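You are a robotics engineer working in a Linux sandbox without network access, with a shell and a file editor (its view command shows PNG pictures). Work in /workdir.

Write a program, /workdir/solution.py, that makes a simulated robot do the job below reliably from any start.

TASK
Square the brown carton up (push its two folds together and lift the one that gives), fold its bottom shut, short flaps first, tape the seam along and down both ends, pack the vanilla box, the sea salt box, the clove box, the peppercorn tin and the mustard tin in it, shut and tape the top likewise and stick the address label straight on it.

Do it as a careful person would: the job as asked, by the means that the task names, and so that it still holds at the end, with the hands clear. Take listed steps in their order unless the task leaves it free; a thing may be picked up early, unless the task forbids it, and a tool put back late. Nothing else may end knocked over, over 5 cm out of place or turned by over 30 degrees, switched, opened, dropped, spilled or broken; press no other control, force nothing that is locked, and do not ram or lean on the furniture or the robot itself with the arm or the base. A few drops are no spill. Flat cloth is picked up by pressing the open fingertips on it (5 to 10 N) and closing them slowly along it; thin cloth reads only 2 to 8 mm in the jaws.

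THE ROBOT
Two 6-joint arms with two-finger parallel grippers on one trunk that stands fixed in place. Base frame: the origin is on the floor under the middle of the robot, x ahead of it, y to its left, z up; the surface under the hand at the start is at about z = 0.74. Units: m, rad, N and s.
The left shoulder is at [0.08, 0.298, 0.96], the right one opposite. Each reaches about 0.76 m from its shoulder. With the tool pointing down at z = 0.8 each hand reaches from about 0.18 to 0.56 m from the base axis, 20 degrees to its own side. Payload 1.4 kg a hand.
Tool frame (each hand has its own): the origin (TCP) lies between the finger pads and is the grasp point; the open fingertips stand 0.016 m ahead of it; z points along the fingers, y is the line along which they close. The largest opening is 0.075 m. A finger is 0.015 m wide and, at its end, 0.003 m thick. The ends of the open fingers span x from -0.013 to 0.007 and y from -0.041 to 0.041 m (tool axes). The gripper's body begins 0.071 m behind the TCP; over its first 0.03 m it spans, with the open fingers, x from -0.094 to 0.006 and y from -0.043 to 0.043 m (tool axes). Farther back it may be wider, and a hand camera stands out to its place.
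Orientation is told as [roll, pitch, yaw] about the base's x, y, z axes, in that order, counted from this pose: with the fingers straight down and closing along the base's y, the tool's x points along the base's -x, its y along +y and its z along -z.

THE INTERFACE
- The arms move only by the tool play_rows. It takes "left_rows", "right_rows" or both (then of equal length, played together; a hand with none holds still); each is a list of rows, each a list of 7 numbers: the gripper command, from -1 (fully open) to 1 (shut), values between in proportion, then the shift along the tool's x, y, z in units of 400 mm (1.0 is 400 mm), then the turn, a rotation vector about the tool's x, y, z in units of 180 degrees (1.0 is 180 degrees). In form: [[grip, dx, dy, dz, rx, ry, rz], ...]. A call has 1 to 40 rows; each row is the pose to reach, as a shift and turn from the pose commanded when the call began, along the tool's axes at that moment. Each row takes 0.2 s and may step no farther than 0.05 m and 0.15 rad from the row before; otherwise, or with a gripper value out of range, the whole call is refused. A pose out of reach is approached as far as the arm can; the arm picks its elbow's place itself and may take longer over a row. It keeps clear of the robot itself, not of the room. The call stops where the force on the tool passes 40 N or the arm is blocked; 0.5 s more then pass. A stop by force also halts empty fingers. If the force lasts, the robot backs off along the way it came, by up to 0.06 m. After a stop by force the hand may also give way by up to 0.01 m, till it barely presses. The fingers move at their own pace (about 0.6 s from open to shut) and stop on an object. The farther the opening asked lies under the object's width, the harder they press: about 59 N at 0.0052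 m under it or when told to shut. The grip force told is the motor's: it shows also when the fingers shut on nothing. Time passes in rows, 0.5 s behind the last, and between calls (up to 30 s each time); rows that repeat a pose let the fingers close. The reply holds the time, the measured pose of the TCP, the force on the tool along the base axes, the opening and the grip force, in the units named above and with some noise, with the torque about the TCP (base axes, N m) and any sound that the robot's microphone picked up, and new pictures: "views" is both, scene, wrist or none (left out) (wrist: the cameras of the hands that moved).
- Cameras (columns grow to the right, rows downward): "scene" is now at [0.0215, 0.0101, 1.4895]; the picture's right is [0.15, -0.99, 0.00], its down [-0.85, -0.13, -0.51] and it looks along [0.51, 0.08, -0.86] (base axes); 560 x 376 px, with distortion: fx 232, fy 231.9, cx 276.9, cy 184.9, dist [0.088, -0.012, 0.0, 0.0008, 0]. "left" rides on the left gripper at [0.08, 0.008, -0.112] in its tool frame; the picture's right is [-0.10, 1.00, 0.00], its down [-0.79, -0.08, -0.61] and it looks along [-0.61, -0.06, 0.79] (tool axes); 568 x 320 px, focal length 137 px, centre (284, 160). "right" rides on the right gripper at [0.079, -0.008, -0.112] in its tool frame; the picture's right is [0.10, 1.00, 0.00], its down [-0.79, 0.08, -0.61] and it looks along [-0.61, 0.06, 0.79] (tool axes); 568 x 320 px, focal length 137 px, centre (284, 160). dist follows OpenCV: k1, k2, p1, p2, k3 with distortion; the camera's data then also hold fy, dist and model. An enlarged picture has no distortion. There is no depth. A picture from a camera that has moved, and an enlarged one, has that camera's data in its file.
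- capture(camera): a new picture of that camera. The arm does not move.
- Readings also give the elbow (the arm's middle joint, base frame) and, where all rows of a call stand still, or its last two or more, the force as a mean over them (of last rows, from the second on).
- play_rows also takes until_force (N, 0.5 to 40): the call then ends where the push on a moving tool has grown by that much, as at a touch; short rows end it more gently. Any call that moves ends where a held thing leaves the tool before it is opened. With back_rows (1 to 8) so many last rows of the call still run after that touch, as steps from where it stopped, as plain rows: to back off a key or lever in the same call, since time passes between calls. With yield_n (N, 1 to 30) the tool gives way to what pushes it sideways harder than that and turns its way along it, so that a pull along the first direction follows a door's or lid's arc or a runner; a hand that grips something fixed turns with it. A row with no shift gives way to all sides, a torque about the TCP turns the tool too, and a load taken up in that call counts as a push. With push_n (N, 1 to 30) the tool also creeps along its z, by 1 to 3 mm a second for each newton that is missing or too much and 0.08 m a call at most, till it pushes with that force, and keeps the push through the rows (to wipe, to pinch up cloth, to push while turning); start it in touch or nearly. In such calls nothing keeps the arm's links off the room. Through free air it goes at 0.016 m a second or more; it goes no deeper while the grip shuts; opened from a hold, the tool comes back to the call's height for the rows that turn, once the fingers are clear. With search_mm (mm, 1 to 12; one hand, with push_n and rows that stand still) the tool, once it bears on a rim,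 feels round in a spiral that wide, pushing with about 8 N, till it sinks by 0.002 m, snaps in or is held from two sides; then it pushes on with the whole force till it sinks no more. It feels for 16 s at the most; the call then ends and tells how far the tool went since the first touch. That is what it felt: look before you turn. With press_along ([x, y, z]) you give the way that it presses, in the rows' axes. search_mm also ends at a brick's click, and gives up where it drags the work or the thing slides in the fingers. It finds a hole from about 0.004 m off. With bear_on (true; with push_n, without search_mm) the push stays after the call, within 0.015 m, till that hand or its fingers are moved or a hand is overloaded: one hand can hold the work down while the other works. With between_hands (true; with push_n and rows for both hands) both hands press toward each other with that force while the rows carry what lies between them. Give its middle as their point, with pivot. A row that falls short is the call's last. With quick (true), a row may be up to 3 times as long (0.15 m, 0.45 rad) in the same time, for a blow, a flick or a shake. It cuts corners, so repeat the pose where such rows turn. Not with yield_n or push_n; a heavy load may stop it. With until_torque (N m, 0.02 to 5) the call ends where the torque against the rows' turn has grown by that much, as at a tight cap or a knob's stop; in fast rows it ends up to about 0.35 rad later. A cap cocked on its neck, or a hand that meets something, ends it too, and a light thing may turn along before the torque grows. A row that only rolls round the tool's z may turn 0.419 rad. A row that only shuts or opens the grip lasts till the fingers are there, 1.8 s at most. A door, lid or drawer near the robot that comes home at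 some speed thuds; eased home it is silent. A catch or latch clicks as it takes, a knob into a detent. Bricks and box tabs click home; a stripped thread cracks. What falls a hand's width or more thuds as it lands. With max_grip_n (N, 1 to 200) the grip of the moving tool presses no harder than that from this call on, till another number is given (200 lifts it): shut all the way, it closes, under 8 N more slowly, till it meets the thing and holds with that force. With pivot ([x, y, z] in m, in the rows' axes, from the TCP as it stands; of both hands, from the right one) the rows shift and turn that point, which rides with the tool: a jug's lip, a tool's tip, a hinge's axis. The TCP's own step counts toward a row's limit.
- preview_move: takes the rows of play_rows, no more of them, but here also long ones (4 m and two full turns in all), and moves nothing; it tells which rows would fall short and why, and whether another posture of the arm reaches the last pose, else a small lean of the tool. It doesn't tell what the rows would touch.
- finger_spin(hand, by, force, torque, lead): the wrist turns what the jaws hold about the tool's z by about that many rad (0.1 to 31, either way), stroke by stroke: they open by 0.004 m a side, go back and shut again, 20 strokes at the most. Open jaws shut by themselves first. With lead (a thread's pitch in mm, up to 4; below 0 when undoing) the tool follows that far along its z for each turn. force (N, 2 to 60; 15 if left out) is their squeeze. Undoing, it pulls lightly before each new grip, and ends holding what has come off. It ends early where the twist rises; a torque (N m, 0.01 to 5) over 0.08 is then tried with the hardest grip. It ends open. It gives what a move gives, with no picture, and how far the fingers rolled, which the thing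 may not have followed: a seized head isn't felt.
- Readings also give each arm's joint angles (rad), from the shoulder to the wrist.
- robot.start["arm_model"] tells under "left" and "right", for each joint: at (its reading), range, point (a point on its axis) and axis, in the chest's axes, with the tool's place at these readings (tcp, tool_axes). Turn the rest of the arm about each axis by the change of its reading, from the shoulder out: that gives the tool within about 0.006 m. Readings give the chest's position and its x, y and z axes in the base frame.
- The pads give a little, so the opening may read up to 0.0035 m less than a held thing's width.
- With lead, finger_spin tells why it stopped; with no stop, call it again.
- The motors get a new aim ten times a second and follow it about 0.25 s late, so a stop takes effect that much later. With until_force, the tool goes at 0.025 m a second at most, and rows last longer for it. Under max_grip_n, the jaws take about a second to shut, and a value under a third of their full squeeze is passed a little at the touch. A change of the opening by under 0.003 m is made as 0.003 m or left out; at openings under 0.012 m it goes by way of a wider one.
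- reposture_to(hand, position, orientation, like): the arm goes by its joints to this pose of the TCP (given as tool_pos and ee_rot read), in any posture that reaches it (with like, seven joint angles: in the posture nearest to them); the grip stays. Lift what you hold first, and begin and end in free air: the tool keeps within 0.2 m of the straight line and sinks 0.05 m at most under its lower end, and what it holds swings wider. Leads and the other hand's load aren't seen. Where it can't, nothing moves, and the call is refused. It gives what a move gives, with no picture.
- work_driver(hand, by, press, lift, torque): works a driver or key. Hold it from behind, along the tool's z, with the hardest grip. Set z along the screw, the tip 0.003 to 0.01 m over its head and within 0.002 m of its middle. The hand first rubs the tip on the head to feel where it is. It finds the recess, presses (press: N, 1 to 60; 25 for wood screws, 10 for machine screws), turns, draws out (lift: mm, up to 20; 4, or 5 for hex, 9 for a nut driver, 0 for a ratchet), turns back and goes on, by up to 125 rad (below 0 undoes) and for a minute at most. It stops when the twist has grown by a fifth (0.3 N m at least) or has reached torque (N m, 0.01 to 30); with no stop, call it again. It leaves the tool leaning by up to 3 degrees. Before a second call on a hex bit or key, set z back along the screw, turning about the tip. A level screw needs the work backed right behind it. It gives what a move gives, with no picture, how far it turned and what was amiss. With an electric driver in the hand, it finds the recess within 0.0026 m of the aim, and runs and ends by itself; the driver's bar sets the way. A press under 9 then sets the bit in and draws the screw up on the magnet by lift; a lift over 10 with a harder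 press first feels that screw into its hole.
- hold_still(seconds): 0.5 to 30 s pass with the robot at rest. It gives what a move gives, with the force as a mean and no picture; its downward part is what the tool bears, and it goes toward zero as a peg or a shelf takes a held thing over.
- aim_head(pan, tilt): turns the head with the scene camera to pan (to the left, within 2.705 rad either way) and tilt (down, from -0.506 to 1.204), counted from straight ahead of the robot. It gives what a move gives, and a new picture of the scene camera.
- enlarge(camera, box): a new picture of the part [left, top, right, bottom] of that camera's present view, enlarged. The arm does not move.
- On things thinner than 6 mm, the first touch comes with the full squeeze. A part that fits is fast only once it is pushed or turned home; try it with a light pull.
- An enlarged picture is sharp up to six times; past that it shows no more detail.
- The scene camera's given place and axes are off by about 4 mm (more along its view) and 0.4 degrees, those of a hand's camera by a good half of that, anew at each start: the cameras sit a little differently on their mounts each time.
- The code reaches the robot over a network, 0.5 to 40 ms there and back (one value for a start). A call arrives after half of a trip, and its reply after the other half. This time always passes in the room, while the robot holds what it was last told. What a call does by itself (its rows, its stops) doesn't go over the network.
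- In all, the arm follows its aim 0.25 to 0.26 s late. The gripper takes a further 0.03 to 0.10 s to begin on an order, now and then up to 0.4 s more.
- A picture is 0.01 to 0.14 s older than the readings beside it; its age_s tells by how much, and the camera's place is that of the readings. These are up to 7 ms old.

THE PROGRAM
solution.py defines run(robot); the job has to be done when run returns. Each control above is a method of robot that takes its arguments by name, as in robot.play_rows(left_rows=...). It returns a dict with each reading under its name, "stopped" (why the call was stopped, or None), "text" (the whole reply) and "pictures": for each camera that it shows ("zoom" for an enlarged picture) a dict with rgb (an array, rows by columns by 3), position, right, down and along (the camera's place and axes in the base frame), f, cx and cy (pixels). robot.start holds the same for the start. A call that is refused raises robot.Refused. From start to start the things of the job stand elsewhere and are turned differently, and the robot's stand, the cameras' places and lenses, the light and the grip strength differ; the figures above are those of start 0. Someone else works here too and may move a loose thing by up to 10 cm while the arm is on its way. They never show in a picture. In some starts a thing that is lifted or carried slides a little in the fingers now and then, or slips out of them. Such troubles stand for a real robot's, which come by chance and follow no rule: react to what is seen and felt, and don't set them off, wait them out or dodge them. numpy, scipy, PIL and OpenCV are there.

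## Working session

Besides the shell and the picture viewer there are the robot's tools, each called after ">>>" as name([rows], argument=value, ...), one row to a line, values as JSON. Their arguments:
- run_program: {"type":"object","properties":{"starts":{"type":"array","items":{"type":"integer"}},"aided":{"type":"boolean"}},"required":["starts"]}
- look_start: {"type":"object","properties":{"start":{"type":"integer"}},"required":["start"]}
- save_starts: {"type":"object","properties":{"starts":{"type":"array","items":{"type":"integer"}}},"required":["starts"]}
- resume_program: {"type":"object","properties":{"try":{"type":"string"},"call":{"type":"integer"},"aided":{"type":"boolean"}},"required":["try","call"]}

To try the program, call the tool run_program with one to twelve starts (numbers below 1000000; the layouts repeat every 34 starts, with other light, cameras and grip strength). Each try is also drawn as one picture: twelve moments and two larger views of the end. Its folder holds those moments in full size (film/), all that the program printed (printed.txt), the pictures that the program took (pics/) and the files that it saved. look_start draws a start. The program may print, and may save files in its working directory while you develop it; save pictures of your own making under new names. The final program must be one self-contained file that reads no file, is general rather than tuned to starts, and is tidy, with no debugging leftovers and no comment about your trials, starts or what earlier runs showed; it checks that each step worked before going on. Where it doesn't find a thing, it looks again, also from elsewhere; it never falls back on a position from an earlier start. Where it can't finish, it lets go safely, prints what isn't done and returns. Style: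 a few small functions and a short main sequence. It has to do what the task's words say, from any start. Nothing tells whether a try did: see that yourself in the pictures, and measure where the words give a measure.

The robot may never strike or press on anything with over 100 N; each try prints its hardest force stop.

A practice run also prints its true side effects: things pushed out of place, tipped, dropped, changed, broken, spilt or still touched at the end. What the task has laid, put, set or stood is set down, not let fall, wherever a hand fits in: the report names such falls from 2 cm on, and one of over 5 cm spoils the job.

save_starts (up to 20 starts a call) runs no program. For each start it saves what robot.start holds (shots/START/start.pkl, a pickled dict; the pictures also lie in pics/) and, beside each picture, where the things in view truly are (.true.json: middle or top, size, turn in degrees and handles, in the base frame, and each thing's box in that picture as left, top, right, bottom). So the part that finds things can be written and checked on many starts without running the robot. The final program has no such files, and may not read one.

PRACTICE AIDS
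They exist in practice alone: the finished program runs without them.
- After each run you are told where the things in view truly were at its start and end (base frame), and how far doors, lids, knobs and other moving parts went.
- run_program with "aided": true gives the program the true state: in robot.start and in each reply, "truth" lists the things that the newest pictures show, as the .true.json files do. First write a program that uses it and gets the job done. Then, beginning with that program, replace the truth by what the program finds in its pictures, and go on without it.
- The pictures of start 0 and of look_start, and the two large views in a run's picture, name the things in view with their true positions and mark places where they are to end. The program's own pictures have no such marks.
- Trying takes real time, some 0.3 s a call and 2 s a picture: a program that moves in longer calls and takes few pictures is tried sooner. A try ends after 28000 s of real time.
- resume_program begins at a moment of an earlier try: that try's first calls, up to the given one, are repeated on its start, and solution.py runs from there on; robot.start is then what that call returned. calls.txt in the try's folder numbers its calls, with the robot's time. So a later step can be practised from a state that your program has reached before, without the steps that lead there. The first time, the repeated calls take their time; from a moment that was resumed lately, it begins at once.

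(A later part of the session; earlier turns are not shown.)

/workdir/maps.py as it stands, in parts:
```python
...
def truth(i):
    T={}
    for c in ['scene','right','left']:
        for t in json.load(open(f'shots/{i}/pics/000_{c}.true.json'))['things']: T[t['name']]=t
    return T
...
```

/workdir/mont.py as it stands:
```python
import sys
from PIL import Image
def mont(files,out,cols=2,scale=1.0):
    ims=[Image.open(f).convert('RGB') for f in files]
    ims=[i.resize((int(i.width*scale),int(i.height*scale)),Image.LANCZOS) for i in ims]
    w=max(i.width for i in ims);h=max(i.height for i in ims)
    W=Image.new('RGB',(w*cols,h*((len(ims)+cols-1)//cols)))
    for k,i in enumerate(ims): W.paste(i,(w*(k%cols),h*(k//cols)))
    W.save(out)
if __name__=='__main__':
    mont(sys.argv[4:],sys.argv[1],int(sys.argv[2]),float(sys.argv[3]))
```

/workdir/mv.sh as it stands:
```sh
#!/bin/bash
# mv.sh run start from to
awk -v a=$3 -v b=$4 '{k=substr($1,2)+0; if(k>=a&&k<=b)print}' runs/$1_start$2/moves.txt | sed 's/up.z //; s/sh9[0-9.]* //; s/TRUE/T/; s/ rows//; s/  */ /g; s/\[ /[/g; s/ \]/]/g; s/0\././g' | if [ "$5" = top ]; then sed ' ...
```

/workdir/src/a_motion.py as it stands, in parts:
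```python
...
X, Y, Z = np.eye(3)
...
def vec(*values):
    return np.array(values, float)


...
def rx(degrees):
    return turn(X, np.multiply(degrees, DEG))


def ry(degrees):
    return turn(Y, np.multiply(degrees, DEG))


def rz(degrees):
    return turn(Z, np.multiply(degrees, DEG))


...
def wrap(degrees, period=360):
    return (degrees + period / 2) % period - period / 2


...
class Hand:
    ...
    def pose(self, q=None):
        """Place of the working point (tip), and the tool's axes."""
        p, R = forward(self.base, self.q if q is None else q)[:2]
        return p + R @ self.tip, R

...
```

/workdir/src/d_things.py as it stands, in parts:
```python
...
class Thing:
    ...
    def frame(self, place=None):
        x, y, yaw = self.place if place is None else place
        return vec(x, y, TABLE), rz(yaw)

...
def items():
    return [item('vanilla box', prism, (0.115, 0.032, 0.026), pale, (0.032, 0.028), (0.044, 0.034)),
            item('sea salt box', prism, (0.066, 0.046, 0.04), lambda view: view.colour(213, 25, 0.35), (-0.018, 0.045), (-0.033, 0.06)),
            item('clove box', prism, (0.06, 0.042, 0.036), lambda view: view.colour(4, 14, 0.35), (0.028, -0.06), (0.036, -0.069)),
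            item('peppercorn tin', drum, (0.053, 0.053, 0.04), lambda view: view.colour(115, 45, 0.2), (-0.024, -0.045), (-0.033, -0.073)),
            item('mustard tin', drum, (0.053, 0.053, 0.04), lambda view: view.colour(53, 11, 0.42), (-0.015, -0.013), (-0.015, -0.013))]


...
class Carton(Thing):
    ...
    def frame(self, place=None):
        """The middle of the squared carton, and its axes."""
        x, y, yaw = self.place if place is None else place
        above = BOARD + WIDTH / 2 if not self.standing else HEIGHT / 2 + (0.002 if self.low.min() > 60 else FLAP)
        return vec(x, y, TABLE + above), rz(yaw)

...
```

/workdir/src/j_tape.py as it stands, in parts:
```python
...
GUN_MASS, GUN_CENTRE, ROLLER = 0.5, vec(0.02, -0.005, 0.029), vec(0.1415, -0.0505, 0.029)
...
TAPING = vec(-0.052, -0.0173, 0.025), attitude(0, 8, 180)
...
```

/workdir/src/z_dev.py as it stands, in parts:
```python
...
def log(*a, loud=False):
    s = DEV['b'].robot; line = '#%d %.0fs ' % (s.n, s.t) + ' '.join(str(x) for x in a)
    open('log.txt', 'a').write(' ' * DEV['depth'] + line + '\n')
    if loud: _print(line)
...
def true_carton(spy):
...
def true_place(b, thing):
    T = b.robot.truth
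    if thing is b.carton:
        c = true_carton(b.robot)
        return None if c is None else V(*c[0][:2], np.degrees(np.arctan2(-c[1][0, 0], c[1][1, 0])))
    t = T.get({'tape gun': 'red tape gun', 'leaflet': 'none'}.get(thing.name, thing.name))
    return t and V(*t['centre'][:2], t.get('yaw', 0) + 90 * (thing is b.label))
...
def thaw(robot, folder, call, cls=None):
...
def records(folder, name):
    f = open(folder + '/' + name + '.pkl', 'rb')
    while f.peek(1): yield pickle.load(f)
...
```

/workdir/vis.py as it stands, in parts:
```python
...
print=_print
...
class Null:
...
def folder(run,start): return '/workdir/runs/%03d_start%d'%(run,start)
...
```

```bash
cd /workdir && grep "calibrated" runs/064_start*/log.txt | sed 's/runs.064_start//; s/.log.txt: #[0-9]* [0-9]*s calibrated cart//; s/  */ /g' | cut -c1-250; ./mv.sh 064 82 186 201 | cut -c1-170
```

```text
100 [ 0.447 -0.006 -32.304] tape(2,4,0) addr(-2,1,-0) vani(4,0,0) sea (2,-3,-1) clov(4,-1,-2) pepp(3,0,0) must(2,-2,0) [-0.3 -0.1 0.1 -2.9 0.1 -2.7] [-0.1 0.2 0.2 1.1 1.9 0.9]
74(-4,4,0) tape(-3,8,1) addr(-5,6,0) vani(-4,3,-0) sea (-2,3,-0) clov(-4,4,-0) pepp(-4,3,0) must(-6,3,0) [-0.2 0.6 -0.5 0.8 -1.5 1.4] [ 0.2 0.1 0.4 0.5 -0.2 3. ]
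76 [ 0.43 0.086 -5.742] tape(-4,4,1) addr(-6,1,0) vani(-2,-1,-0) sea (-1,-3,-1) clov(-4,-0,-1) pepp(0,-1,0) must(-0,-1,0) [ 0.2 -0.3 1.1 -2.6 0.5 0.7] [-0.2 0.4 -0.3 2.6 -0.4 1.7]
79 [ 0.452 -0.08 2.98 ] tape(-6,2,1) addr(-7,1,0) vani(-6,-2,0) sea (-6,-2,0) clov(-7,-2,-0) pepp(-8,-2,0) must(-6,-1,0) [-0.5 0.4 -0.6 -0.3 -2. 0. ] [ 0. -0.2 0.4 4.2 1.1 1.5]
80 [ 0.419 -0.029 -7.986] tape(-0,8,1) addr(-0,6,0) vani(0,3,-1) sea (-0,3,1) clov(0,3,0) pepp(0,4,0) must(-0,3,0) [-0.1 0.1 -1.3 -2.5 -1.2 -0.5] [-0.1 -0.4 0.4 -0.2 0.1 -0.7]
82(61,41,-37) tape(-7,7,0) addr(-7,4,0) vani(-6,2,0) sea (-6,3,-0) clov(-5,2,0) pepp(-8,2,0) must(-6,3,0) [-0.1 0.2 -0.4 1.2 -0.7 1.6] [-0.4 -0.2 -0. 1. -0.9 3.4]
83 [ 0.417 -0.005 5.759] tape(-3,2,1) addr(-3,1,0) vani(-3,-3,-0) sea (-4,-2,1) clov(-4,-2,-0) pepp(-5,-3,0) must(-4,-4,0) [-0. 0.4 -0.5 2.7 -1.2 -0.1] [ 0.4 -1.1 1.7 -4.8 1.5 -1. ]
84 [ 0.383 0.018 -15.158] tape(-8,-3,2) addr(-11,-3,0) vani(-7,-5,-0) sea (-8,-4,-0) clov(-9,-5,0) pepp(-10,-6,0) must(-8,-5,0) [-0.3 -0.3 0.4 3.4 0.1 2.8] [-0.1 0.5 0.1 2.3 0.3 -1.7]
85 [ 0.402 0.011 15.19 ] tape(-9,5,1) addr(-10,2,0) vani(-6,1,-1) sea (-8,0,0) clov(-5,0,0) pepp(-5,1,0) must(-8,-0,0) [ 0.2 0.7 -1.1 0. 1.7 -3. ] [-0.9 0.6 -0.6 3. -2.5 2.2]
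88 [ 0.404 0.107 16.391] tape(-14,10,1) addr(-16,7,0) vani(-11,4,0) sea (-11,4,-1) clov(-10,4,-0) pepp(-13,3,0) must(-10,5,0) [ 0.1 -0.2 0.5 4.5 -0.6 0.5] [-0. 0.3 0. 3.4 0.4 -0.6]
94 [ 0.416 -0.02 5.123] tape(-2,6,0) addr(-5,4,0) vani(-6,2,0) sea (-6,2,0) clov(-8,2,-0) pepp(-6,0,0) must(-7,-0,0) [-0. 0.3 -1.2 0.4 -0.6 -0.4] [-0.5 0.2 0.5 2.5 -2.2 -1.9]
95(-6,2,1) tape(-4,7,1) addr(-6,6,0) vani(-9,2,-0) sea (-7,1,-0) clov(-8,3,-1) pepp(-9,2,0) must(-9,2,0) [-0.2 0.2 -0.4 2. -1.9 -1.9] [ 0.1 -0.4 0.7 0.6 -1.1 -0.9]
#186 519s 5 L[.437 .031 .916] e[-3 5 -5] w49 R[.413 -.584 .739] e[0 -3 -1] w22 F[-2 0 12] F[1 0 2] T[.494 -.004 .866] y61.2 tilt0 bot 90,93,90,93 
#187 521s 8 L[.437 .031 .916] e[-3 5 -5] w49 R[.414 -.583 .856] e[1 -2 -4] w22 F[-2 1 12] F[0 1 -6] T[.494 -.004 .866] y61.2 tilt0 bot 90,93,90,93 
#189 529s 33 L[.437 .031 .916] e[-3 5 -5] w49 R[.614 -.065 .987] e[4 3 7] w22 F[-2 1 13] F[3 0 -1] T[.494 -.004 .866] y61.1 tilt0 bot 90,93,90,93 
#190 530s 5 L[.437 .031 .916] e[-3 4 -5] w49 R[.618 -.074 .955] e[4 -3 6] w22 F[-2 2 12] F[-3 -1 -5] T[.494 -.004 .866] y61.1 tilt0 bot 90,93,90,93 
#191 532s 2 L[.437 .031 .916] e[-3 4 -5] w49 R[.616 -.069 .953] e[1 2 3] w22 F[-2 1 12] F[0 0 -2] T[.494 -.004 .866] y61.1 tilt0 bot 90,93,90,93 
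#192 535s 13 L[.437 .031 .916] e[-3 4 -5] w50 R[.6 -.061 .867] e[3 0 -4] w22 F[-2 2 13] F[6 -1 -4] T[.494 -.004 .866] y61.1 tilt0 bot 90,93,90,93 
#193 538s 15 L[.438 .031 .916] e[-2 5 -6] w50 R[.593 -.059 .898] e[-4 3 -9] w22 F[-5 2 16] F[7 -1 -5] T[.494 -.004 .866] y61.0 tilt0 bot 90,93,90,93 
#194 539s 2 L[.438 .031 .916] e[-2 5 -6] w50 R[.593 -.058 .908] e[-4 3 -10] w22 F[-4 2 17] F[1 -3 -6] T[.494 -.004 .866] y61.0 tilt0 bot 90,93,90,93 
#195 540s 1 L[.438 .031 .916] e[-2 5 -6] w50 R[.593 -.057 .916] e[-4 4 -8] w22 F[-6 2 16] F[-1 -4 -6] T[.494 -.004 .866] y61.0 tilt0 bot 90,93,90,93 
#196 541s 1 L[.438 .031 .916] e[-2 5 -6] w50 R[.59 -.051 .929] e[-7 10 -1] w22 F[-4 2 15] F[-4 -4 -6] T[.494 -.004 .866] y61.0 tilt0 bot 90,93,90,93 
#197 543s 8 L[.437 .031 .916] e[-3 4 -5] w50 R[.567 -.036 .934] e[-3 11 2] w22 F[-1 0 14] F[3 1 1] T[.494 -.004 .866] y61.0 tilt0 bot 90,93,90,93 
#198 546s 10 L[.437 .031 .916] e[-3 4 -5] w50 R[.52 -.012 .93] e[10 0 -2] w22 F[-1 0 13] F[4 0 4] T[.494 -.004 .866] y61.0 tilt0 bot 90,93,90,93 
#199 547s 5 L[.437 .031 .916] e[-3 4 -5] w50 R[.509 -.009 .971] e[0 4 -9] w22 F[0 1 14] F[-4 -2 -7] T[.494 -.004 .866] y61.0 tilt0 bot 90,93,90,93 
#200 549s 6 L[.437 .031 .916] e[-3 4 -5] w50 R[.509 -.009 .971] e[0 3 -9] w22 F[-1 0 13] F[-2 0 -6] T[.494 -.004 .866] y61.0 tilt0 bot 90,93,90,93 
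#201 551s 6 L[.437 .031 .916] e[-3 4 -5] w50 R[.611 -.066 .978] e[1 3 -1] w22 F[0 1 14] F[-8 -1 -9] T[.494 -.004 .866] y61.0 tilt0 bot 90,93,90,93 
```

```bash
cd /workdir && cat > snd.sh <<'E'
#!/bin/bash
# snd.sh run start from to : sounds and events
awk -v a=$3 -v b=$4 '{k=substr($1,2)+0; if(k>=a&&k<=b)print}' runs/$1_start$2/log.txt | grep -E "heard|FAILED|STOP|start_strip|finish_strip|sight|seek|carton \[|hold_flaps|lay_gun|take_gun" | grep -v " end " | sed 's/^ *//; s/  */ /g; s/heard: //; s/ bot .*//' | cut -c1-130
E
chmod +x snd.sh; ./snd.sh 064 82 186 300 | awk '{printf "%s | ", $0} END{print ""}' | sed 's/ [0-9]*s / /g'
```

```text
#193 rip | #195 rip | #199 snap | #199 FAILED start_strip the tape did not stick | #200 start_strip tape gun | #205 rip | #207 rip | #209 rip | #212 hold_flaps 0.053 0.03 . 0.02 14 | #215 finish_strip | #216 snap, rip, rip, rip | #217 rip | #219 rip | #220 snap | #222 lay_gun [ 0.42 -0.58 40. ] 0.12 | #231 carton [ 0.504 -0.01 64.022] sh88.4 high [90. 90. 90. 90.] met0.83 TRUE[ 0.506 -0.012 0.866] y64.2 up-z tilt0 sh91.9 | #232 FAILED tape_seam the tape does not cover the seam | #237 carton [ 0.504 -0.01 64.001] sh88.3 high [90. 90. 90. 90.] met0.86 TRUE[ 0.506 -0.012 0.866] y64.2 up-z tilt0 sh91.9 | #237 carton [ 0.504 -0.011 64.019] sh88.4 high [26. 90. 0. 90.] met0.69 TRUE[ 0.506 -0.012 0.866] y64.2 up-z tilt0 sh91.9 | #237 carton [ 0.504 -0.01 64.013] sh88.4 high [26. 90. 0. 90.] met0.69 TRUE[ 0.506 -0.012 0.866] y64.2 up-z tilt0 sh91.9 | #237 carton [ 0.504 -0.011 64.023] sh88.5 high [26. 90. 15. 90.] met0.72 TRUE[ 0.506 -0.012 0.866] y64.2 up-z tilt0 sh91.9 | #237 carton [ 0.504 -0.011 64. ] sh88.5 high [53. 90. 0. 90.] met0.67 TRUE[ 0.506 -0.012 0.866] y64.2 up-z tilt0 sh91.9 | #237 carton [ 0.504 -0.011 64.02 ] sh88.6 high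 [54. 90. 25. 90.] met0.73 TRUE[ 0.506 -0.012 0.866] y64.2 up-z tilt0 sh91.9 | #237 carton [ 0.503 -0.01 63.993] sh88.0 high [52. 90. 80. 90.] met0.81 TRUE[ 0.506 -0.012 0.866] y64.2 up-z tilt0 sh91.9 | #238 carton [ 0.504 -0.01 63.982] sh88.3 high [90. 90. 90. 90.] met0.84 TRUE[ 0.506 -0.012 0.866] y64.2 up-z tilt0 sh91.9 | #238 hold_flaps 0 0.06 . 0.05 12 | #241 start_strip tape gun | #241 take_gun . 0.12 | #244 sight True tape(-6,-0,-1) met0.77 | #253 rip | #258 snap | #258 FAILED start_strip the tape did not stick | #259 start_strip tape gun | #271 FAILED start_strip the tape did not stick | #272 start_strip tape gun | #282 rip, rip | #283 hold_flaps 0.053 0.03 . 0.02 14 | #286 finish_strip | #287 rip, rip | #291 snap | #293 lay_gun [ 0.42 -0.58 40. ] 0.12 | 
```

```bash
cd /workdir && ./snd.sh 064 94 430 720 | grep -v "carton \[\|sight\|seek\|take_gun\|lay_gun" | awk '{printf "%s | ", $0} END{print ""}' | sed 's/ [0-9]*s / /g; s/FAILED start_strip the tape did not stick/NOSTICK/g; s/start_strip tape gun/S/g'; ./mv.sh 064 94 441 466 top | sed 's/L\[[^]]*\] //; s/ w[0-9]*//g' | cut -c1-130
```

```text
#432 S | #450 NOSTICK | #451 S | #463 NOSTICK | #464 S | #469 rip | #476 snap, rip | #476 NOSTICK | #477 S | #478 snap | #489 NOSTICK | #490 S | #502 NOSTICK | #502 FAILED tape_seam the tape did not stick | #512 rip | #515 hold_flaps 0 0.06 . 0.05 12 | #518 S | #530 rip, rip | #535 rip | #536 NOSTICK | #537 snap | #537 S | #542 rip, rip | #548 snap | #548 NOSTICK | #549 S | #554 rip, rip | #560 snap | #560 NOSTICK | #561 S | #566 rip, rip | #571 rip | #572 NOSTICK | #573 snap | #573 S | #578 rip, rip | #580 rip | #584 NOSTICK | #584 FAILED tape_seam the tape did not stick | #585 snap | #606 hold_flaps 0 0.06 . 0.05 12 | #609 S | #627 NOSTICK | #628 S | #638 NOSTICK | #639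 S | #651 NOSTICK | #652 S | #663 NOSTICK | #664 S | #676 NOSTICK | #676 FAILED tape_seam the tape did not stick | #698 hold_flaps 0 0.06 . 0.05 12 | #701 S | #704 FAILED start_strip the tape gun is not where it was | #710 S | 
#441 1126s 5 e[-7 5 -7] R[.619 -.051 .88] e[0 0 4] F[-1 2 13] F[-5 -1 -6] T[.496 .009 .792] y64.1 tilt0 top 90,90,90,?
#442 1127s 2 e[-7 5 -7] R[.62 -.05 .878] e[1 1 2] F[-1 2 12] F[-1 0 -4] T[.496 .009 .792] y64.1 tilt0 top 90,90,90,?
#443 1130s 13 e[-7 5 -7] R[.604 -.039 .794] e[3 3 -5] F[-2 2 14] F[6 1 -5] T[.496 .009 .792] y64.1 tilt0 top 90,90,90,?
#444 1134s 15 e[-7 5 -7] R[.597 -.038 .823] e[-4 4 -12] F[-3 3 17] F[7 -1 -6] T[.496 .009 .792] y64.1 tilt0 top 90,90,90,?
#445 1135s 2 e[-7 5 -7] R[.597 -.038 .836] e[-4 4 -9] F[-2 2 17] F[6 -1 -6] T[.496 .009 .792] y64.1 tilt0 top 90,90,90,?
#446 1136s 1 e[-7 5 -7] R[.597 -.038 .841] e[-4 4 -9] F[-2 2 17] F[4 -2 -7] T[.496 .009 .792] y64.1 tilt0 top 90,90,90,?
#447 1136s 1 e[-7 5 -7] R[.592 -.036 .854] e[-9 6 -2] F[-2 4 16] F[2 -1 -4] T[.496 .009 .792] y64.1 tilt0 top 90,90,90,?
#448 1139s 8 e[-7 5 -7] R[.569 -.019 .858] e[-5 10 0] F[-1 2 13] F[6 2 1] T[.496 .009 .792] y64.1 tilt0 top 90,90,90,?
#449 1141s 10 e[-7 5 -7] R[.52 .002 .856] e[9 0 -2] F[-2 1 14] F[4 0 2] T[.496 .009 .792] y64.1 tilt0 top 90,90,90,?
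#450 1143s 5 e[-7 5 -7] R[.516 .005 .902] e[5 3 -5] F[-1 2 15] F[0 0 -7] T[.496 .009 .792] y64.1 tilt0 top 90,90,90,?
#451 1144s 6 e[-7 5 -7] R[.516 .005 .902] e[5 3 -5] F[-3 1 14] F[1 0 -6] T[.496 .009 .792] y64.1 tilt0 top 90,90,90,?
#452 1146s 6 e[-7 5 -7] R[.617 -.048 .909] e[3 0 2] F[-2 2 13] F[-10 -2 -7] T[.496 .009 .792] y64.1 tilt0 top 90,90,90,?
#453 1148s 5 e[-7 5 -7] R[.62 -.051 .876] e[2 -1 0] F[-2 1 14] F[-6 0 -6] T[.496 .009 .792] y64.0 tilt0 top 90,90,90,?
#454 1149s 2 e[-7 5 -7] R[.619 -.049 .878] e[1 2 2] F[-2 2 14] F[2 2 -2] T[.496 .009 .792] y64.0 tilt0 top 90,90,90,?
#455 1152s 13 e[-7 5 -7] R[.604 -.04 .793] e[3 2 -6] F[-1 1 13] F[6 1 -4] T[.496 .009 .792] y64.0 tilt0 top 90,90,90,?
#456 1156s 15 e[-6 6 -7] R[.596 -.039 .824] e[-5 3 -10] F[-4 2 17] F[2 -2 -7] T[.496 .009 .792] y64.0 tilt0 top 90,90,90,?
#457 1156s 2 e[-6 6 -7] R[.596 -.038 .835] e[-5 3 -9] F[-3 3 18] F[4 -2 -6] T[.496 .009 .792] y64.0 tilt0 top 90,90,90,?
#458 1157s 1 e[-6 6 -7] R[.596 -.039 .84] e[-4 3 -10] F[-3 2 17] F[8 0 -7] T[.496 .009 .792] y64.0 tilt0 top 90,90,90,?
#459 1158s 1 e[-6 6 -7] R[.596 -.038 .848] e[-4 4 -9] F[-4 3 17] F[10 0 -4] T[.496 .009 .792] y64.0 tilt0 top 90,90,90,?
#460 1159s 1 e[-6 6 -7] R[.553 -.015 .86] e[-48 27 -2] F[-4 3 16] F[-4 -1 -5] T[.496 .009 .792] y64.0 tilt0 top 90,90,90,?
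#461 1162s 11 e[-7 5 -7] R[.544 -.008 .859] e[-7 10 0] F[0 1 14] F[5 2 2] T[.496 .009 .792] y64.0 tilt0 top 90,90,90,?
#462 1164s 7 e[-7 5 -7] R[.517 .002 .857] e[6 0 -2] F[-1 2 14] F[7 2 2] T[.496 .009 .792] y64.0 tilt0 top 90,90,90,?
#463 1165s 5 e[-7 5 -7] R[.51 .004 .899] e[-1 2 -7] F[-2 1 14] F[-1 0 -7] T[.496 .009 .792] y64.0 tilt0 top 90,90,90,?
#464 1167s 6 e[-7 5 -7] R[.51 .005 .899] e[0 3 -7] F[-1 2 14] F[1 0 -6] T[.496 .009 .792] y64.0 tilt0 top 90,90,90,?
#465 1169s 6 e[-7 5 -7] R[.614 -.047 .908] e[0 2 2] F[0 1 14] F[-8 -2 -6] T[.496 .009 .792] y64.0 tilt0 top 90,90,90,?
#466 1170s 5 e[-7 5 -7] R[.619 -.049 .877] e[0 1 0] F[-1 2 15] F[-5 0 -6] T[.496 .009 .792] y64.0 tilt0 top 90,90,90,?
```

```bash
cd /workdir && cat vis.py | head -50; cat tp.py; cat > t1.py <<'E'
from vis import *
f = folder('064', 94)
for n, name, s in records(f, 'states'):
    if name == 'start_strip' and n in (451,):
        s = pickle.loads(s)
        for k, t in s['truth'].items():
            if 'gun' in k or 'tape' in k: print(k, k in s['fresh'], t)
E
python t1.py; grep -o "heard[^|]*" runs/064_start94/replies.txt | sort | uniq -c; grep "^#450 " runs/064_start94/replies.txt | cut -c900-1800
```

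```text
import pickle,glob,os,sys,time
os.environ['OMP_NUM_THREADS']='1'
DRY=True
for f in sorted(glob.glob('/workdir/src/[a-l]_*.py'))+['/workdir/src/z_dev.py']: exec(compile(open(f).read(),f,'exec'))
print=_print
from PIL import Image
class Null:
    n=0;t=0;truth={};fresh=set()
def folder(run,start): return '/workdir/runs/%03d_start%d'%(run,start)
def data():
    for d in sorted(glob.glob('/workdir/runs/050*')):
        st,log=pickle.load(open(d+'/data.pkl','rb')); yield int(d[-2:]),st,log,{t['name']:t for l in log[:-1] for t in l[1]['truth']}
def pic(l): return list(l[1]['pictures'].values())[0]
def draw(view,solids,k=1,im=None,col=(0,255,255)):
    if im is None: im=cv2.resize((np.clip(view.rgb,0,1)**.8*255).astype('u1'),None,fx=k,fy=k,interpolation=cv2.INTER_CUBIC)
    for a,b in (view.project(edges(solids))*k if len(solids) else []):
        if np.isfinite([a,b]).all(): cv2.line(im,tuple((a*16-8).astype(int).tolist()),tuple((b*16-8).astype(int).tolist()),col,1,cv2.LINE_8,4)
    return im
def sheet(ims,cols,name='/workdir/pics/a.png'):
    h,w=max(i.shape[0] for i in ims),max(i.shape[1] for i in ims); ims=[np.pad(i,((0,h-i.shape[0]),(0,w-i.shape[1]),(0,0))) for i in ims]; ims+=[0*ims[0]]*(-len(ims)%cols)
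    Image.fromarray(np.vstack([np.hstack(ims[i:i+cols]) for i in range(0,len(ims),cols)])).save(name)
def rep(f,n):
    l=[l for l in open(f+'/replies.txt') if l.startswith('#%d '%n)][0]; d={}
    for p in l.split(' | '):
        k,_,v=p.partition(': ')
        try: d[k]=eval(v)
        except Exception: pass
    return d
def log(*a,**k): pass
def keep(*a): pass
def load(run,start,n):
    b=DEV['b']=thaw(Null(),folder(run,start),n); return b
import sys,re,glob
from vis import *
for f in sorted(glob.glob('/workdir/runs/%s_start*'%sys.argv[1])):
    st=int(f.split('start')[-1])
    if sys.argv[2:] and str(st) not in sys.argv[2:]: continue
    S=[(n,name) for n,name,_ in records(f,'states')]; R={int(l.split()[0][1:]):l for l in open(f+'/replies.txt') if l[0]=='#'}; M={int(l.split()[0][1:]):l for l in open(f+'/moves.txt')}
    for k,(n,name) in enumerate(S):
        if name!='start_strip': continue
        e=next((m for m,nm in S[k+1:] if nm in('hold_flaps','let_go','end')))
        f0=next((m for m,nm in S[k+1:] if nm=='finish_strip'),None); f1=next((m for m,nm in S[k+1:] if nm=='lay_gun' and f0 and m>f0),None)
        def show(a,z):
            out=[]
            for m in range(a+1,z+1):
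                h=re.findall(r'heard: ([^|]*)',R.get(m,''))
                if h and m in M:
                    p=[float(x) for x in re.findall(r'R\[([^\]]*)\]',M[m])[0].split()]; ee=re.findall(r'e\[([^\]]*)\]',M[m])[1].split()
                    t=re.findall(r'TRUE\[([^\]]*)\] y([-\d.]+)',M[m])
                    q=(np.array(p)-np.array([float(x) for x in t[0][0].split()]))@rz(float(t[0][1])) if t else np.zeros(3)
                    out.append('%s(%.0f,%.0f,%.0f)'%(''.join(x.strip()[0] for x in h[0].split(',')),q[0]*1e3,q[1]*1e3,q[2]*1e3-54))
            return ' '.join(out)
        print(st,n,show(n,e),'||',show(f0,f1) if f1 and f0-e<8 else '')
     12 heard: rip
      9 heard: rip, rip
      2 heard: rip, rip, rip
      8 heard: snap
      1 heard: snap, rip
Traceback (most recent call last):
  File "/workdir/t1.py", line 2, in <module>
    f = folder('064', 94)
  File "/workdir/vis.py", line 9, in folder
    def folder(run,start): return '/workdir/runs/%03d_start%d'%(run,start)
                                  ~~~~~~~~~~~~~~~~~~~~~~~~~~~~^~~~~~~~~~~~
TypeError: %d format: a real number is required, not str
```

```bash
cd /workdir && sed -i "s/folder('064', 94)/folder(64, 94)/" t1.py && python t1.py; python tp.py 064 | sed 's/,-*[0-9]*,/,/g' | cut -c1-230 | head -0; python tp.py 064 | cut -c1-200
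```

```text
red tape gun True {'name': 'red tape gun', 'centre': [0.567, -0.014, 1.041], 'size': [0.307, 0.125, 0.058], 'yaw': 64.0, 'tilt': 95, 'foot_top_z': [0.886, 1.196], 'handles': [[0.548, -0.014, 1.134]]}
100 180 r(-4,-120,-25) r(-4,-120,-16) r(4,-103,13) r(5,-81,12) rr(5,-35,10) || rrr(-2,128,-25) r(-8,107,-23) r(-5,108,-46) s(-2,106,-48)
100 444 rr(2,-120,-23) r(2,-120,-12) r(7,-93,10) r(3,-78,8) rr(4,-35,11) || rrr(4,130,-19) r(-3,109,-20) r(2,110,-45) s(4,107,-43)
74 206 rr(1,-110,-19) r(1,-110,-9) r(6,-89,10) r(3,-73,9) rr(3,-26,10) || rrr(5,139,-18) r(-2,118,-19) r(2,117,-43) s(4,116,-44)
74 486 rsr(2,-109,-23) r(2,-110,-12) r(5,-93,15) || srr(3,138,-21) r(-1,119,-18) r(1,119,-46) s(4,117,-44)
74 533 rsr(5,-110,-24) r(8,-81,20) r(13,-77,18) r(7,-29,11) r(7,-29,12) || rrr(13,141,-20) r(-1,118,-15) r(1,119,-45) s(2,116,-43)
76 203 r(-2,-114,-22) r(3,-104,10) r(3,-77,10) rr(4,-30,10) || rrr(3,135,-18) r(-1,113,-19) r(-0,113,-45) s(-0,111,-46)
76 465 rr(-3,-114,-22) r(-3,-114,-12) r(1,-102,9) r(2,-76,9) rr(2,-29,11) || rrr(1,135,-17) r(-2,115,-17) r(-1,116,-42) s(1,114,-42)
79 192 r(-4,-116,-23) r(-4,-116,-7) r(5,-79,14) r(1,-27,10) || rrr(-2,136,-23) r(-8,111,-22) r(-6,112,-49) s(-6,109,-48)
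79 447 rr(-1,-115,-18) r(-1,-115,-7) rr(1,-80,15) r(-1,-26,11) || rrr(1,137,-18) r(-10,111,-17) r(-6,113,-46) srsr(-6,112,-46) s(-2,-100,83)
80 198 r(4,-117,-21) r(5,-113,9) r(11,-98,16) r(7,-35,10) || rrr(11,130,-20) r(7,108,-14) r(8,109,-39) s(10,107,-41)
80 459 rsr(9,-117,-21) r(8,-117,-9) r(13,-86,16) r(8,-32,11) || rrr(8,134,-17) r(3,111,-14) r(5,112,-44) s(6,109,-44)
82 181 r(-0,-113,-22) r(2,-112,-4) s(3,-16,51) || 
82 200 r(-4,-113,-26) r(-2,-113,-4) r(1,-106,11) || srrr(3,133,-24) r(-1,116,-24) r(1,115,-50) s(2,115,-48)
82 241 r(-1,-113,-10) s(3,-15,60) || 
82 259  || 
82 272 rr(-15,-107,-20) || rr(14,-37,19) s(-29,-131,-17)
85 181 rr(-5,-114,-18) r(-0,-110,2) r(2,-77,9) rr(1,-23,10) || rrr(-2,138,-23) r(-8,117,-23) r(-4,116,-46) s(-2,113,-48)
85 431 rr(-1,-115,-22) r(-1,-115,-11) r(1,-73,10) rr(2,-24,11) || rrr(-3,138,-21) r(-6,118,-19) r(-4,118,-48) sr(-4,116,-49) s(-2,-98,80)
88 170 r(-4,-104,-22) r(-2,-104,0) r(4,-71,12) r(2,-21,10) || rrr(1,143,-21) r(-2,122,-20) r(-0,123,-47) s(-1,119,-46)
94 169 rr(2,-112,-21) r(7,-107,5) rr(4,-27,9) || rrr(8,139,-18) r(-4,115,-19) r(-1,115,-46) s(-1,114,-46)
94 432  || 
94 451  || 
94 464 r(-2,-111,-25) sr(3,-17,57) || 
94 477 s(1,-132,62) || 
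94 490  || 
94 518 rr(-1,-112,-23) r(-23,-109,-17) || 
94 537 rr(-1,-112,-24) s(-2,-22,58) || 
94 549 rr(-4,-112,-23) s(-4,-30,58) || 
94 561 rr(-4,-112,-24) r(-26,-109,-17) || 
94 573 rr(-6,-111,-25) r(-6,-112,-6) || 
94 609  || 
94 628  || 
94 639  || 
94 652  || 
94 664  || 
94 701  || 
94 710 rr(2,-113,-22) r(2,-113,-11) r(5,-76,9) rr(3,-26,11) || rrr(1,137,-19) r(-4,116,-15) r(-1,116,-44) s(0,115,-43)
```

```bash
cd /workdir && cat > t1.py <<'E'
from vis import *
import re
for run in sys.argv[1:]:
  for f in sorted(glob.glob('/workdir/runs/%s_start*'%run)):
    S=list(records(f,'states')); st=int(f.split('start')[-1])
    for k,(n,name,s) in enumerate(S):
        if k==0 or not any(x[1]=='start_strip' for x in S[max(0,k-3):k]) or name not in ('start_strip','hold_flaps','let_go'): continue
        b=thaw(Null(),f,s)
        if b.held.get(b.right) is not TAPING or 'red tape gun' not in b.robot.fresh: continue
        t=b.robot.truth['red tape gun']; c=true_carton(b.robot)
        if c is None: continue
        F=rz(true_place(b,b.carton)[2]%180 if abs(wrap(true_place(b,b.carton)[2]%180-b.carton.place[2],180))<20 else 0)
        h=(np.array(t['handles'][0])-t['centre'])@F
        side=np.degrees(np.arcsin(h[0]/.0937)); th=np.degrees(np.arctan2(h[1],h[2])-np.arctan2(.0173,.0937))
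        roller_=(np.array(t['centre'])-c[0])@F+ry(side)@rx(-th)@vec(0,.0505,-.1415)
        est=(b.right.pose()[0]-b.carton.frame()[0])@b.carton.frame()[1]
        print(st,n,name[:5],'side%.0f(%d) tilt%.0f yaw%.0f'%(side,t['tilt']-90,th,wrap(t['yaw']-np.degrees(np.arctan2(F[1,0],F[0,0])),180)),'roller',((roller_-.054*Z)*1e3).round(),'est',((est-.054*Z)*1e3).round(),'tipfix%.0f'%(1e3*(b.right.tip-(ROLLER-TAPING[0])@TAPING[1])@(X@TAPING[1])))
E
python t1.py 064
```

```text
100 199 hold_ side-1(2) tilt2 yaw-54 roller [  3. -32.  10.] est [  5. -30.  11.] tipfix1
100 462 hold_ side-1(1) tilt2 yaw-56 roller [  5. -31.  10.] est [  4. -30.  10.] tipfix-3
74 224 hold_ side-1(0) tilt1 yaw-77 roller [  2. -31.  10.] est [  2. -30.  10.] tipfix-1
74 505 hold_ side-4(4) tilt3 yaw-28 roller [ 15. -33.  11.] est [  5. -31.  10.] tipfix1
74 553 hold_ side-1(1) tilt2 yaw-58 roller [  7. -36.  10.] est [  5. -32.  11.] tipfix6
76 221 hold_ side-1(1) tilt3 yaw-68 roller [  5. -29.  10.] est [  3. -30.  10.] tipfix-0
76 483 hold_ side-1(1) tilt3 yaw-68 roller [  3. -32.  10.] est [  4. -31.  10.] tipfix-2
79 211 hold_ side-1(1) tilt1 yaw-58 roller [  1. -26.  10.] est [  4. -28.  10.] tipfix3
79 465 hold_ side-1(1) tilt2 yaw-69 roller [ -3. -28.  10.] est [  2. -28.  10.] tipfix4
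80 216 hold_ side-1(1) tilt2 yaw-74 roller [  2. -38.   9.] est [  4. -32.  10.] tipfix6
80 478 hold_ side-0(1) tilt1 yaw-61 roller [  1. -33.  10.] est [  4. -29.  10.] tipfix5
82 199 let_g side-3(3) tilt-1 yaw14 roller [ 16. -19.  50.] est [  3. -18.  51.] tipfix3
82 212 hold_ side-3(3) tilt1 yaw-13 roller [ 14. -32.  10.] est [  4. -28.  10.] tipfix3
82 258 let_g side-5(5) tilt0 yaw1 roller [ 21. -20.  61.] est [  1. -19.  61.] tipfix6
82 271 let_g side-4(4) tilt-1 yaw11 roller [ 24. -23.  54.] est [  4. -23.  56.] tipfix6
82 272 start side-4(4) tilt-1 yaw11 roller [ 24. -22.  54.] est [  4. -23.  56.] tipfix6
82 283 hold_ side2(-2) tilt-4 yaw-59 roller [   7. -122.  -56.] est [-15. -14. -35.] tipfix-11
85 198 hold_ side0(0) tilt1 yaw-85 roller [  3. -26.  10.] est [  3. -25.  11.] tipfix-2
85 449 hold_ side-1(1) tilt1 yaw-61 roller [  9. -28.  10.] est [  4. -27.  11.] tipfix-1
88 189 hold_ side-1(1) tilt2 yaw-67 roller [  0. -31.  11.] est [  3. -31.  10.] tipfix2
94 186 hold_ side0(0) tilt2 yaw89 roller [  4. -32.  10.] est [  4. -30.  10.] tipfix-1
94 450 let_g side-5(5) tilt-0 yaw-0 roller [ 23. -23.  54.] est [  5. -24.  55.] tipfix1
94 463 let_g side-5(5) tilt-1 yaw5 roller [ 20. -18.  51.] est [  2. -19.  53.] tipfix1
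94 464 start side-5(5) tilt-1 yaw5 roller [ 20. -18.  51.] est [  2. -19.  53.] tipfix1
94 476 let_g side-5(5) tilt-0 yaw-0 roller [ 22. -21.  55.] est [  3. -21.  57.] tipfix1
94 477 start side-5(5) tilt-0 yaw-0 roller [ 22. -20.  55.] est [  3. -21.  57.] tipfix1
94 489 let_g side-5(5) tilt0 yaw0 roller [ 22. -22.  55.] est [  6. -21.  58.] tipfix1
94 490 start side-5(5) tilt-0 yaw0 roller [ 24. -21.  56.] est [  6. -21.  58.] tipfix1
94 502 let_g side-5(5) tilt0 yaw-2 roller [ 19. -22.  54.] est [  3. -22.  56.] tipfix5
94 536 let_g side0(0) tilt3 yaw83 roller [ -2. -39.  46.] est [  5. -35.  55.] tipfix-12
94 548 let_g side-0(-1) tilt2 yaw70 roller [  1. -25.  49.] est [  7. -24.  58.] tipfix-11
94 549 start side0(0) tilt1 yaw62 roller [  0. -23.  49.] est [  8. -21.  58.] tipfix-11
94 560 let_g side0(0) tilt2 yaw81 roller [ -5. -34.  48.] est [  5. -32.  57.] tipfix-11
94 561 start side-0(-1) tilt1 yaw59 roller [ -1. -22.  48.] est [  4. -22.  57.] tipfix-11
94 572 let_g side-0(0) tilt3 yaw89 roller [ -1. -39.  48.] est [  8. -36.  57.] tipfix-11
94 573 start side-1(0) tilt1 yaw87 roller [  1. -24.  48.] est [  8. -23.  58.] tipfix-11
94 584 let_g side1(-1) tilt1 yaw71 roller [ -4. -31.  47.] est [  7. -30.  57.] tipfix-11
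94 627 let_g side-17(17) tilt-1 yaw4 roller [ 78. -14.  61.] est [  5. -18.  54.] tipfix-2
94 638 let_g side-17(17) tilt-1 yaw3 roller [ 77. -11.  53.] est [  5. -16.  56.] tipfix-12
94 639 start side-17(17) tilt-1 yaw3 roller [ 77. -11.  55.] est [  5. -17.  57.] tipfix-12
94 651 let_g side-18(17) tilt-1 yaw6 roller [ 77. -15.  66.] est [  4. -20.  55.] tipfix0
94 652 start side-18(17) tilt-1 yaw6 roller [ 77. -15.  66.] est [  5. -20.  55.] tipfix0
94 663 let_g side-18(18) tilt2 yaw-4 roller [ 77. -28.  57.] est [  6. -28.  59.] tipfix-11
94 664 start side-18(18) tilt-0 yaw3 roller [ 78. -11.  58.] est [  5. -17.  59.] tipfix-11
94 676 let_g side-11(12) tilt6 yaw-26 roller [ 46. -68.  52.] est [  2. -61.  59.] tipfix-5
```

```bash
cd /workdir && cat > rel.py <<'E'
import sys,re
from vis import *
f=folder(int(sys.argv[1]),int(sys.argv[2])); a,z=int(sys.argv[3]),int(sys.argv[4]); side=sys.argv[5] if sys.argv[5:] else 'R'
R={int(l.split()[0][1:]):l for l in open(f+'/replies.txt') if l[0]=='#'}
for l in open(f+'/moves.txt'):
    m=int(l.split()[0][1:])
    if not a<=m<=z: continue
    t=re.findall(r'TRUE\[([^\]]*)\] y([-\d.]+)',l)
    if not t: continue
    F=rz(float(t[0][1])); N=lambda s:np.array([float(x) for x in s.split()]); k='LR'.index(side)
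    p=(N(re.findall(side+r'\[([^\]]*)\]',l)[0])-N(t[0][0]))@F*1e3-54*Z; e=N(re.findall(r'e\[([^\]]*)\]',l)[k])@F; fo=N(re.findall(r'F\[([^\]]*)\]',l)[k])@F
    print(m,p.round().astype(int),'e',e.round().astype(int),'F',fo.round().astype(int),t[0][0],*re.findall(r'heard: ([^|]*)',R[m]))
E
python rel.py 64 94 528 548; echo; python rel.py 64 94 720 732; grep -n "def tape_gun" -A22 src/d_things.py
```

```text
528 [   3 -139   34] e [2 0 3] F [-4  2 -7] 0.497 0.023 0.792
529 [   1 -119  -56] e [ 2  0 -8] F [ 3 -4 -6] 0.497 0.023 0.792
530 [  -1 -112  -23] e [  0   8 -12] F [ 3 -5 -6] 0.497 0.023 0.792 rip, rip

531 [  -1 -112  -12] e [  0   7 -11] F [ 0 -4 -6] 0.497 0.023 0.792
532 [  -1 -112   -7] e [  0   6 -11] F [ 0 -5 -7] 0.497 0.023 0.792
533 [  -1 -107    3] e [ 1 11 -7] F [ 0 -2 -6] 0.497 0.023 0.792
534 [  -2 -108    0] e [  1 -21 -13] F [ 1 -3 -2] 0.497 0.023 0.792
535 [ -23 -109  -17] e [-16 -91 -30] F [  2 -11  -4] 0.497 0.023 0.792 rip

536 [ -3 -33  56] e [  5 -14  -5] F [ 0  1 -7] 0.497 0.025 0.792
537 [ -3 -17  58] e [ 5  1 -3] F [ 1  0 -6] 0.497 0.025 0.792 snap

538 [   0 -137   63] e [ 2 -3  2] F [-6  6 -7] 0.497 0.025 0.792
539 [  -3 -139   29] e [-1 -1 -2] F [-2  3 -5] 0.497 0.025 0.792
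540 [   0 -139   32] e [1 0 2] F [-6  6 -8] 0.497 0.025 0.792
541 [   0 -119  -53] e [ 4  0 -5] F [ 3 -5 -5] 0.497 0.025 0.792
542 [  -1 -112  -24] e [  2   7 -12] F [ 0 -4 -6] 0.497 0.025 0.792 rip, rip

543 [  -1 -112  -12] e [  2   7 -10] F [-1 -3 -6] 0.497 0.025 0.792
544 [  -1 -112   -6] e [  2   7 -11] F [ 1 -3 -6] 0.497 0.025 0.792
545 [   0 -107    4] e [ 2 12 -7] F [-1 -3 -7] 0.497 0.025 0.792
546 [  -5 -109    0] e [  0 -20 -12] F [ 3 -4 -1] 0.497 0.025 0.792
547 [ -23 -109  -17] e [-14 -90 -29] F [  3 -12  -6] 0.497 0.025 0.792
548 [ -2 -22  58] e [ 8 -3 -2] F [-4  2 -7] 0.497 0.026 0.792 snap


720 [-484 -185  -27] e [-1  4 -1] F [ 1  4 -1] 0.494 0.018 0.792
723 [-486 -184  -36] e [1 3 0] F [-1 -5 -1] 0.494 0.018 0.792
724 [-487 -186  -37] e [ 0  1 -1] F [ 0  0 -2] 0.494 0.018 0.792
726 [-488 -190 -103] e [-2 -3  3] F [0 0 1] 0.494 0.018 0.792
727 [-489 -189 -103] e [-1 -2  3] F [0 0 3] 0.494 0.018 0.792
728 [-486 -188   15] e [ 0 -1  1] F [-1 -2 -5] 0.494 0.018 0.792
730 [   4 -131   73] e [ 4  2 13] F [ 1 -2 -3] 0.494 0.018 0.792
731 [   0 -136   39] e [0 1 9] F [-3  4 -6] 0.494 0.018 0.792
732 [   1 -139   33] e [ 1 -2  3] F [-5  6 -6] 0.494 0.018 0.792
87:def tape_gun():
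88-    roll, handle = upright(0.035, 0.009, (0.108, 0.108, 0.048), 0.005), upright(-0.0937, -0.0173, (0.12, 0.022, 0.032), 0.013)
89-    return Thing('tape gun', [(drum, roll), (prism, handle)], lambda view: view.colour(15, 28, 0.25), range(-180, 180, 10), 0.3,
90-                 [upright(0.11, -0.035, (0.088, 0.056, 0.058))])
91-
92-
93-def label_on_feeder():
94-    label, feeder = upright(0, 0, (0.114, 0.076, 0.0004), 0.0748), upright(0.024, 0, (0.125, 0.12, 0.075))
95-    return Thing('address label', [(prism, label)], white, FACING, 0.5, [feeder])
96-
97-
98-def leaflet():
99-    return Thing('leaflet', [(prism, block(ry(30) @ vec(0, 0, 0.1515), ry(30), (0.004, 0.423, 0.303)))], pale, FACING, 0.25, print_size=0.03)
100-
101-
102-class Carton(Thing):
103-    """The carton: besides its place, its shear and the angles of the flaps at its two ends.
104-
105-    Its length runs along the y of its frame. It lies on a long wall, with the low flaps toward the
106-    robot, or stands with the high flaps up. Walls and flaps are counted far, left, near, right."""
107-
108-    def __init__(self):
109-        super().__init__('carton', [], lambda view: view.colour(34, 14, 0.22), range(-66, 114, 6), 0.35, print_size=0.004)
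```

```bash
cd /workdir && sed -n 1,85p src/d_things.py; grep -n "^def match" -A48 src/c_sight.py
```

```text
# ---------------------------------------------------------------- the things on the table

FACING = range(-60, 61, 6)


class Thing:
    """A rigid thing of boxes and drums that stands on the table at a place (x, y, yaw)."""

    def __init__(self, name, parts, colour, yaws, least, around=(), print_size=0.008):
        self.name, self.parts, self.colour, self.yaws, self.least = name, parts, colour, yaws, least
        self.around, self.print_size, self.place = list(around), print_size, None

    def frame(self, place=None):
        x, y, yaw = self.place if place is None else place
        return vec(x, y, TABLE), rz(yaw)

    def at(self, *point):
        origin, R = self.frame()
        return origin + R @ vec(*point)

    def solids(self, place=None):
        """The parts by which it is known in a picture."""
        origin, R = self.frame(place)
        return [origin + form(box) @ R.T for form, box in self.parts]

    def outline(self):
        return self.solids() + [prism(box) for box in self.boxes()[len(self.parts):]]

    def boxes(self, place=None):
        """All of it, as an obstacle."""
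        origin, R = self.frame(place)
        return [block(origin + R @ box[:3], R @ box[6:].reshape(3, 3), 2 * box[3:6]) for box in [b for _, b in self.parts] + self.around]

    def image(self, view, near):
        return view.closed(self.colour(view).astype(np.float32), vec(*near[:2], TABLE), self.print_size)

    def fit(self, view, image, guess):
        """The place near a guess where its outline lies on the edges of an image, and how much of it does."""
        place, met = match(lambda place: [(view, self.solids(place))], [image], guess, vec(0.01, 0.01, 10), CLOSING_IN)
        return place, met[0]

    def find(self, view, low, high):
        """Its likeliest place between two corners of the table, and how sure that is, from 0 to 1."""
        image, best = self.image(view, (low + high) / 2), (None, 0.0)
        for rough, _ in search(view, image, self.solids, self.yaws, low, high, 3):
            guess, score = next(search(view, image, self.solids, self.yaws, rough[:2] - 0.05, rough[:2] + 0.05))
            place, met = self.fit(view, image, guess)
            best = max(best, (place, np.sqrt(max(score, 0) * met)), key=lambda found: found[1])
            if best[1] > 0.7:
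                break
        return best


def upright(x, y, size, foot=0.0):
    return block(vec(x, y, foot + size[2] / 2), np.eye(3), size)


def pale(view):
    """Brightness, for pale things, on a scale that copes with shade."""
    return np.log(view.rgb[..., 1:].min(-1) + 0.08) / 1.2 + 2


def white(view):
    """What is whiter than the hand's breadth round it, unlike a patch of glare."""
    width = int(np.clip(0.1 * view.focal[0] / (view.place[2] - 0.8), 20, 200))
    image = cv2.morphologyEx(view.rgb.min(-1) ** 1.5, cv2.MORPH_TOPHAT, np.ones((width, width), np.uint8))
    return image / max(np.percentile(image * view.free, 99.5), 0.2)


def item(name, form, size, colour, entry, slot):
    """A thing to pack, with where it enters the carton and where it is then set down."""
    thing = Thing(name, [(form, upright(0, 0, size))], colour, range(0, 180, 10) if form is prism else [0], 0.45)
    thing.size, thing.round, thing.entry, thing.slot = np.array(size), form is drum, entry, slot
    return thing


def items():
    return [item('vanilla box', prism, (0.115, 0.032, 0.026), pale, (0.032, 0.028), (0.044, 0.034)),
            item('sea salt box', prism, (0.066, 0.046, 0.04), lambda view: view.colour(213, 25, 0.35), (-0.018, 0.045), (-0.033, 0.06)),
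            item('clove box', prism, (0.06, 0.042, 0.036), lambda view: view.colour(4, 14, 0.35), (0.028, -0.06), (0.036, -0.069)),
            item('peppercorn tin', drum, (0.053, 0.053, 0.04), lambda view: view.colour(115, 45, 0.2), (-0.024, -0.045), (-0.033, -0.073)),
            item('mustard tin', drum, (0.053, 0.053, 0.04), lambda view: view.colour(53, 11, 0.42), (-0.015, -0.013), (-0.015, -0.013))]

144:def match(model, images, guess, spread, reaches, start=None):
145-    """Adjust the numbers of a model until its outlines lie on the edges of some images.
146-
147-    model(numbers) gives a view and a list of solids for each image. The search narrows through
148-    reaches (m). Returns the numbers and, for each image, the part of the outline that met an edge."""
149-    def outline(numbers, rims):
150-        points = []
151-        for (view, solids), (index, along, _) in zip(model(numbers), rims):
152-            ends = edges(solids)[index]
153-            points.append(ends[:, 0] + along * (ends[:, 1] - ends[:, 0]))
154-            yield view, points[-1], view.project(points[-1])
155-
156-    state = np.zeros(len(guess)) if start is None else (start - guess) / spread
157-    for reach in reaches:
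158-        numbers = guess + spread * state
159-        rims = [view.rim(solids) for view, solids in model(numbers)]
160-        found = []
161-        for (view, points, pixels), image, (_, _, normals) in zip(outline(numbers, rims), images, rims):
162-            span = np.clip(reach * view.scale(points), 2, 60)
163-            offset, fall = view.seek(image, pixels, normals, span)
164-            strength = ramp(fall / max(np.percentile(np.append(fall, 0), 75), 0.05), 0.25, 0.7)
165-            found.append((pixels, normals, offset, span, strength))
166-        pixels, normals, offset, span, strength = map(np.concatenate, zip(*found))
167-        shifted = [np.concatenate([p for _, _, p in outline(numbers + 0.01 * step, rims)]) for step in np.diag(spread)]
168-        slope = np.nan_to_num(((np.array(shifted) - pixels) * normals).sum(-1).T / 0.01)
169-        step = np.zeros(len(guess))
170-        for tolerance in (0.6, 0.4, 0.25, 0.2, 0.2):
171-            weight = strength / (1 + ((offset - slope @ step) / (tolerance * span)) ** 2) / (0.5 * span) ** 2
172-            step = np.linalg.solve(slope.T @ (weight[:, None] * slope) + np.eye(len(guess)), slope.T @ (weight * offset) - state)
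173-        state = state + step
174-    met = [(s * (np.abs(o) < 0.6 * r)).sum() / max(len(s), 12) for _, _, o, r, s in found]
175-    return guess + spread * state, np.array(met)
176-
177-
178-def ground(low, high):
179-    """A grid of points on the plane of the table; x runs down the rows."""
180-    xs, ys = (np.arange(a, b, GRAIN) + GRAIN / 2 for a, b in zip(low, high))
181-    return np.stack(np.meshgrid(xs, ys, [TABLE], indexing='ij'), -1)[:, :, 0]
182-
183-
184-def search(view, image, shape, yaws, low, high, count=1, border=0.012):
185-    """The places (x, y, yaw) between two corners where a shape best covers what stands out in an image, with scores."""
186-    def shadows(place):
187-        corners = [s.reshape(-1, 3) - view.place for s in shape(place)]
188-        return [(view.place + c * (TABLE - view.place[2]) / c[:, 2:])[:, 1::-1] - place[1::-1] for c in corners]
189-
190-    reach = np.abs(np.vstack(shadows(vec(*high, yaws[0])))).max() + 0.05
191-    points = ground(low - reach, high + reach)
192-    pixels = view.project(points)
```

```bash
cd /workdir && for r in 033 034 035 036 037 038 039 040 041 046; do echo $r $(ls runs/${r}_*/pics 2>/dev/null | grep -E "right.png|zoom.png" | tr '\n' ' ' | sed 's/.png//g'); done | cut -c1-300; ls runs/064_start94/pics | grep right.png | tr '\n' ' '; ls runs/057_start*/pics | grep -c right.png; grep -l "STOP" runs/05[678]*/log.txt | while read f; do grep -H -A1 "STOP" $f | grep "FAILED .*_strip" | cut -c1-90; done
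```

```text
033 094_zoom 097_right 103_right 104_zoom 108_right 114_zoom 115_right
034 120_zoom 123_zoom 125_zoom 128_zoom
035 121_zoom 123_zoom 126_zoom 129_zoom
036 122_zoom 124_zoom 131_zoom 133_zoom 135_zoom 137_zoom 139_zoom 141_zoom 144_zoom 146_zoom
037 134_zoom 138_zoom 148_zoom 151_zoom
038 135_zoom 140_right 152_zoom
039 072_zoom 089_zoom 100_right 105_right 110_right 117_zoom
040 118_zoom 123_zoom 130_zoom 135_zoom 142_zoom
041 073_zoom 082_zoom 099_zoom 110_right 115_right 120_right 131_zoom 138_zoom 143_zoom 149_zoom
046 303_right 314_zoom 320_zoom 325_zoom 329_zoom 337_right 342_right 347_right 350_zoom
000_right.png 033_right.png 036_right.png 038_right.png 041_right.png 044_right.png 046_right.png 186_right.png 195_right.png 204_right.png 245_right.png 482_right.png 571_right.png 664_right.png 758_right.png 767_right.png 776_right.png 780_right.png 818_right.png 823_right.png 831_right.png 845_right.png 865_right.png 887_right.png 908_right.png 930_right.png 125
```

```bash
cd /workdir && python mont.py pics/a.png 3 1 runs/033*/pics/115_right.png runs/041*/pics/120_right.png runs/046*/pics/347_right.png runs/064_start94/pics/571_right.png runs/064_start94/pics/664_right.png runs/064_start94/pics/482_right.png
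```

```text
(no output)
```

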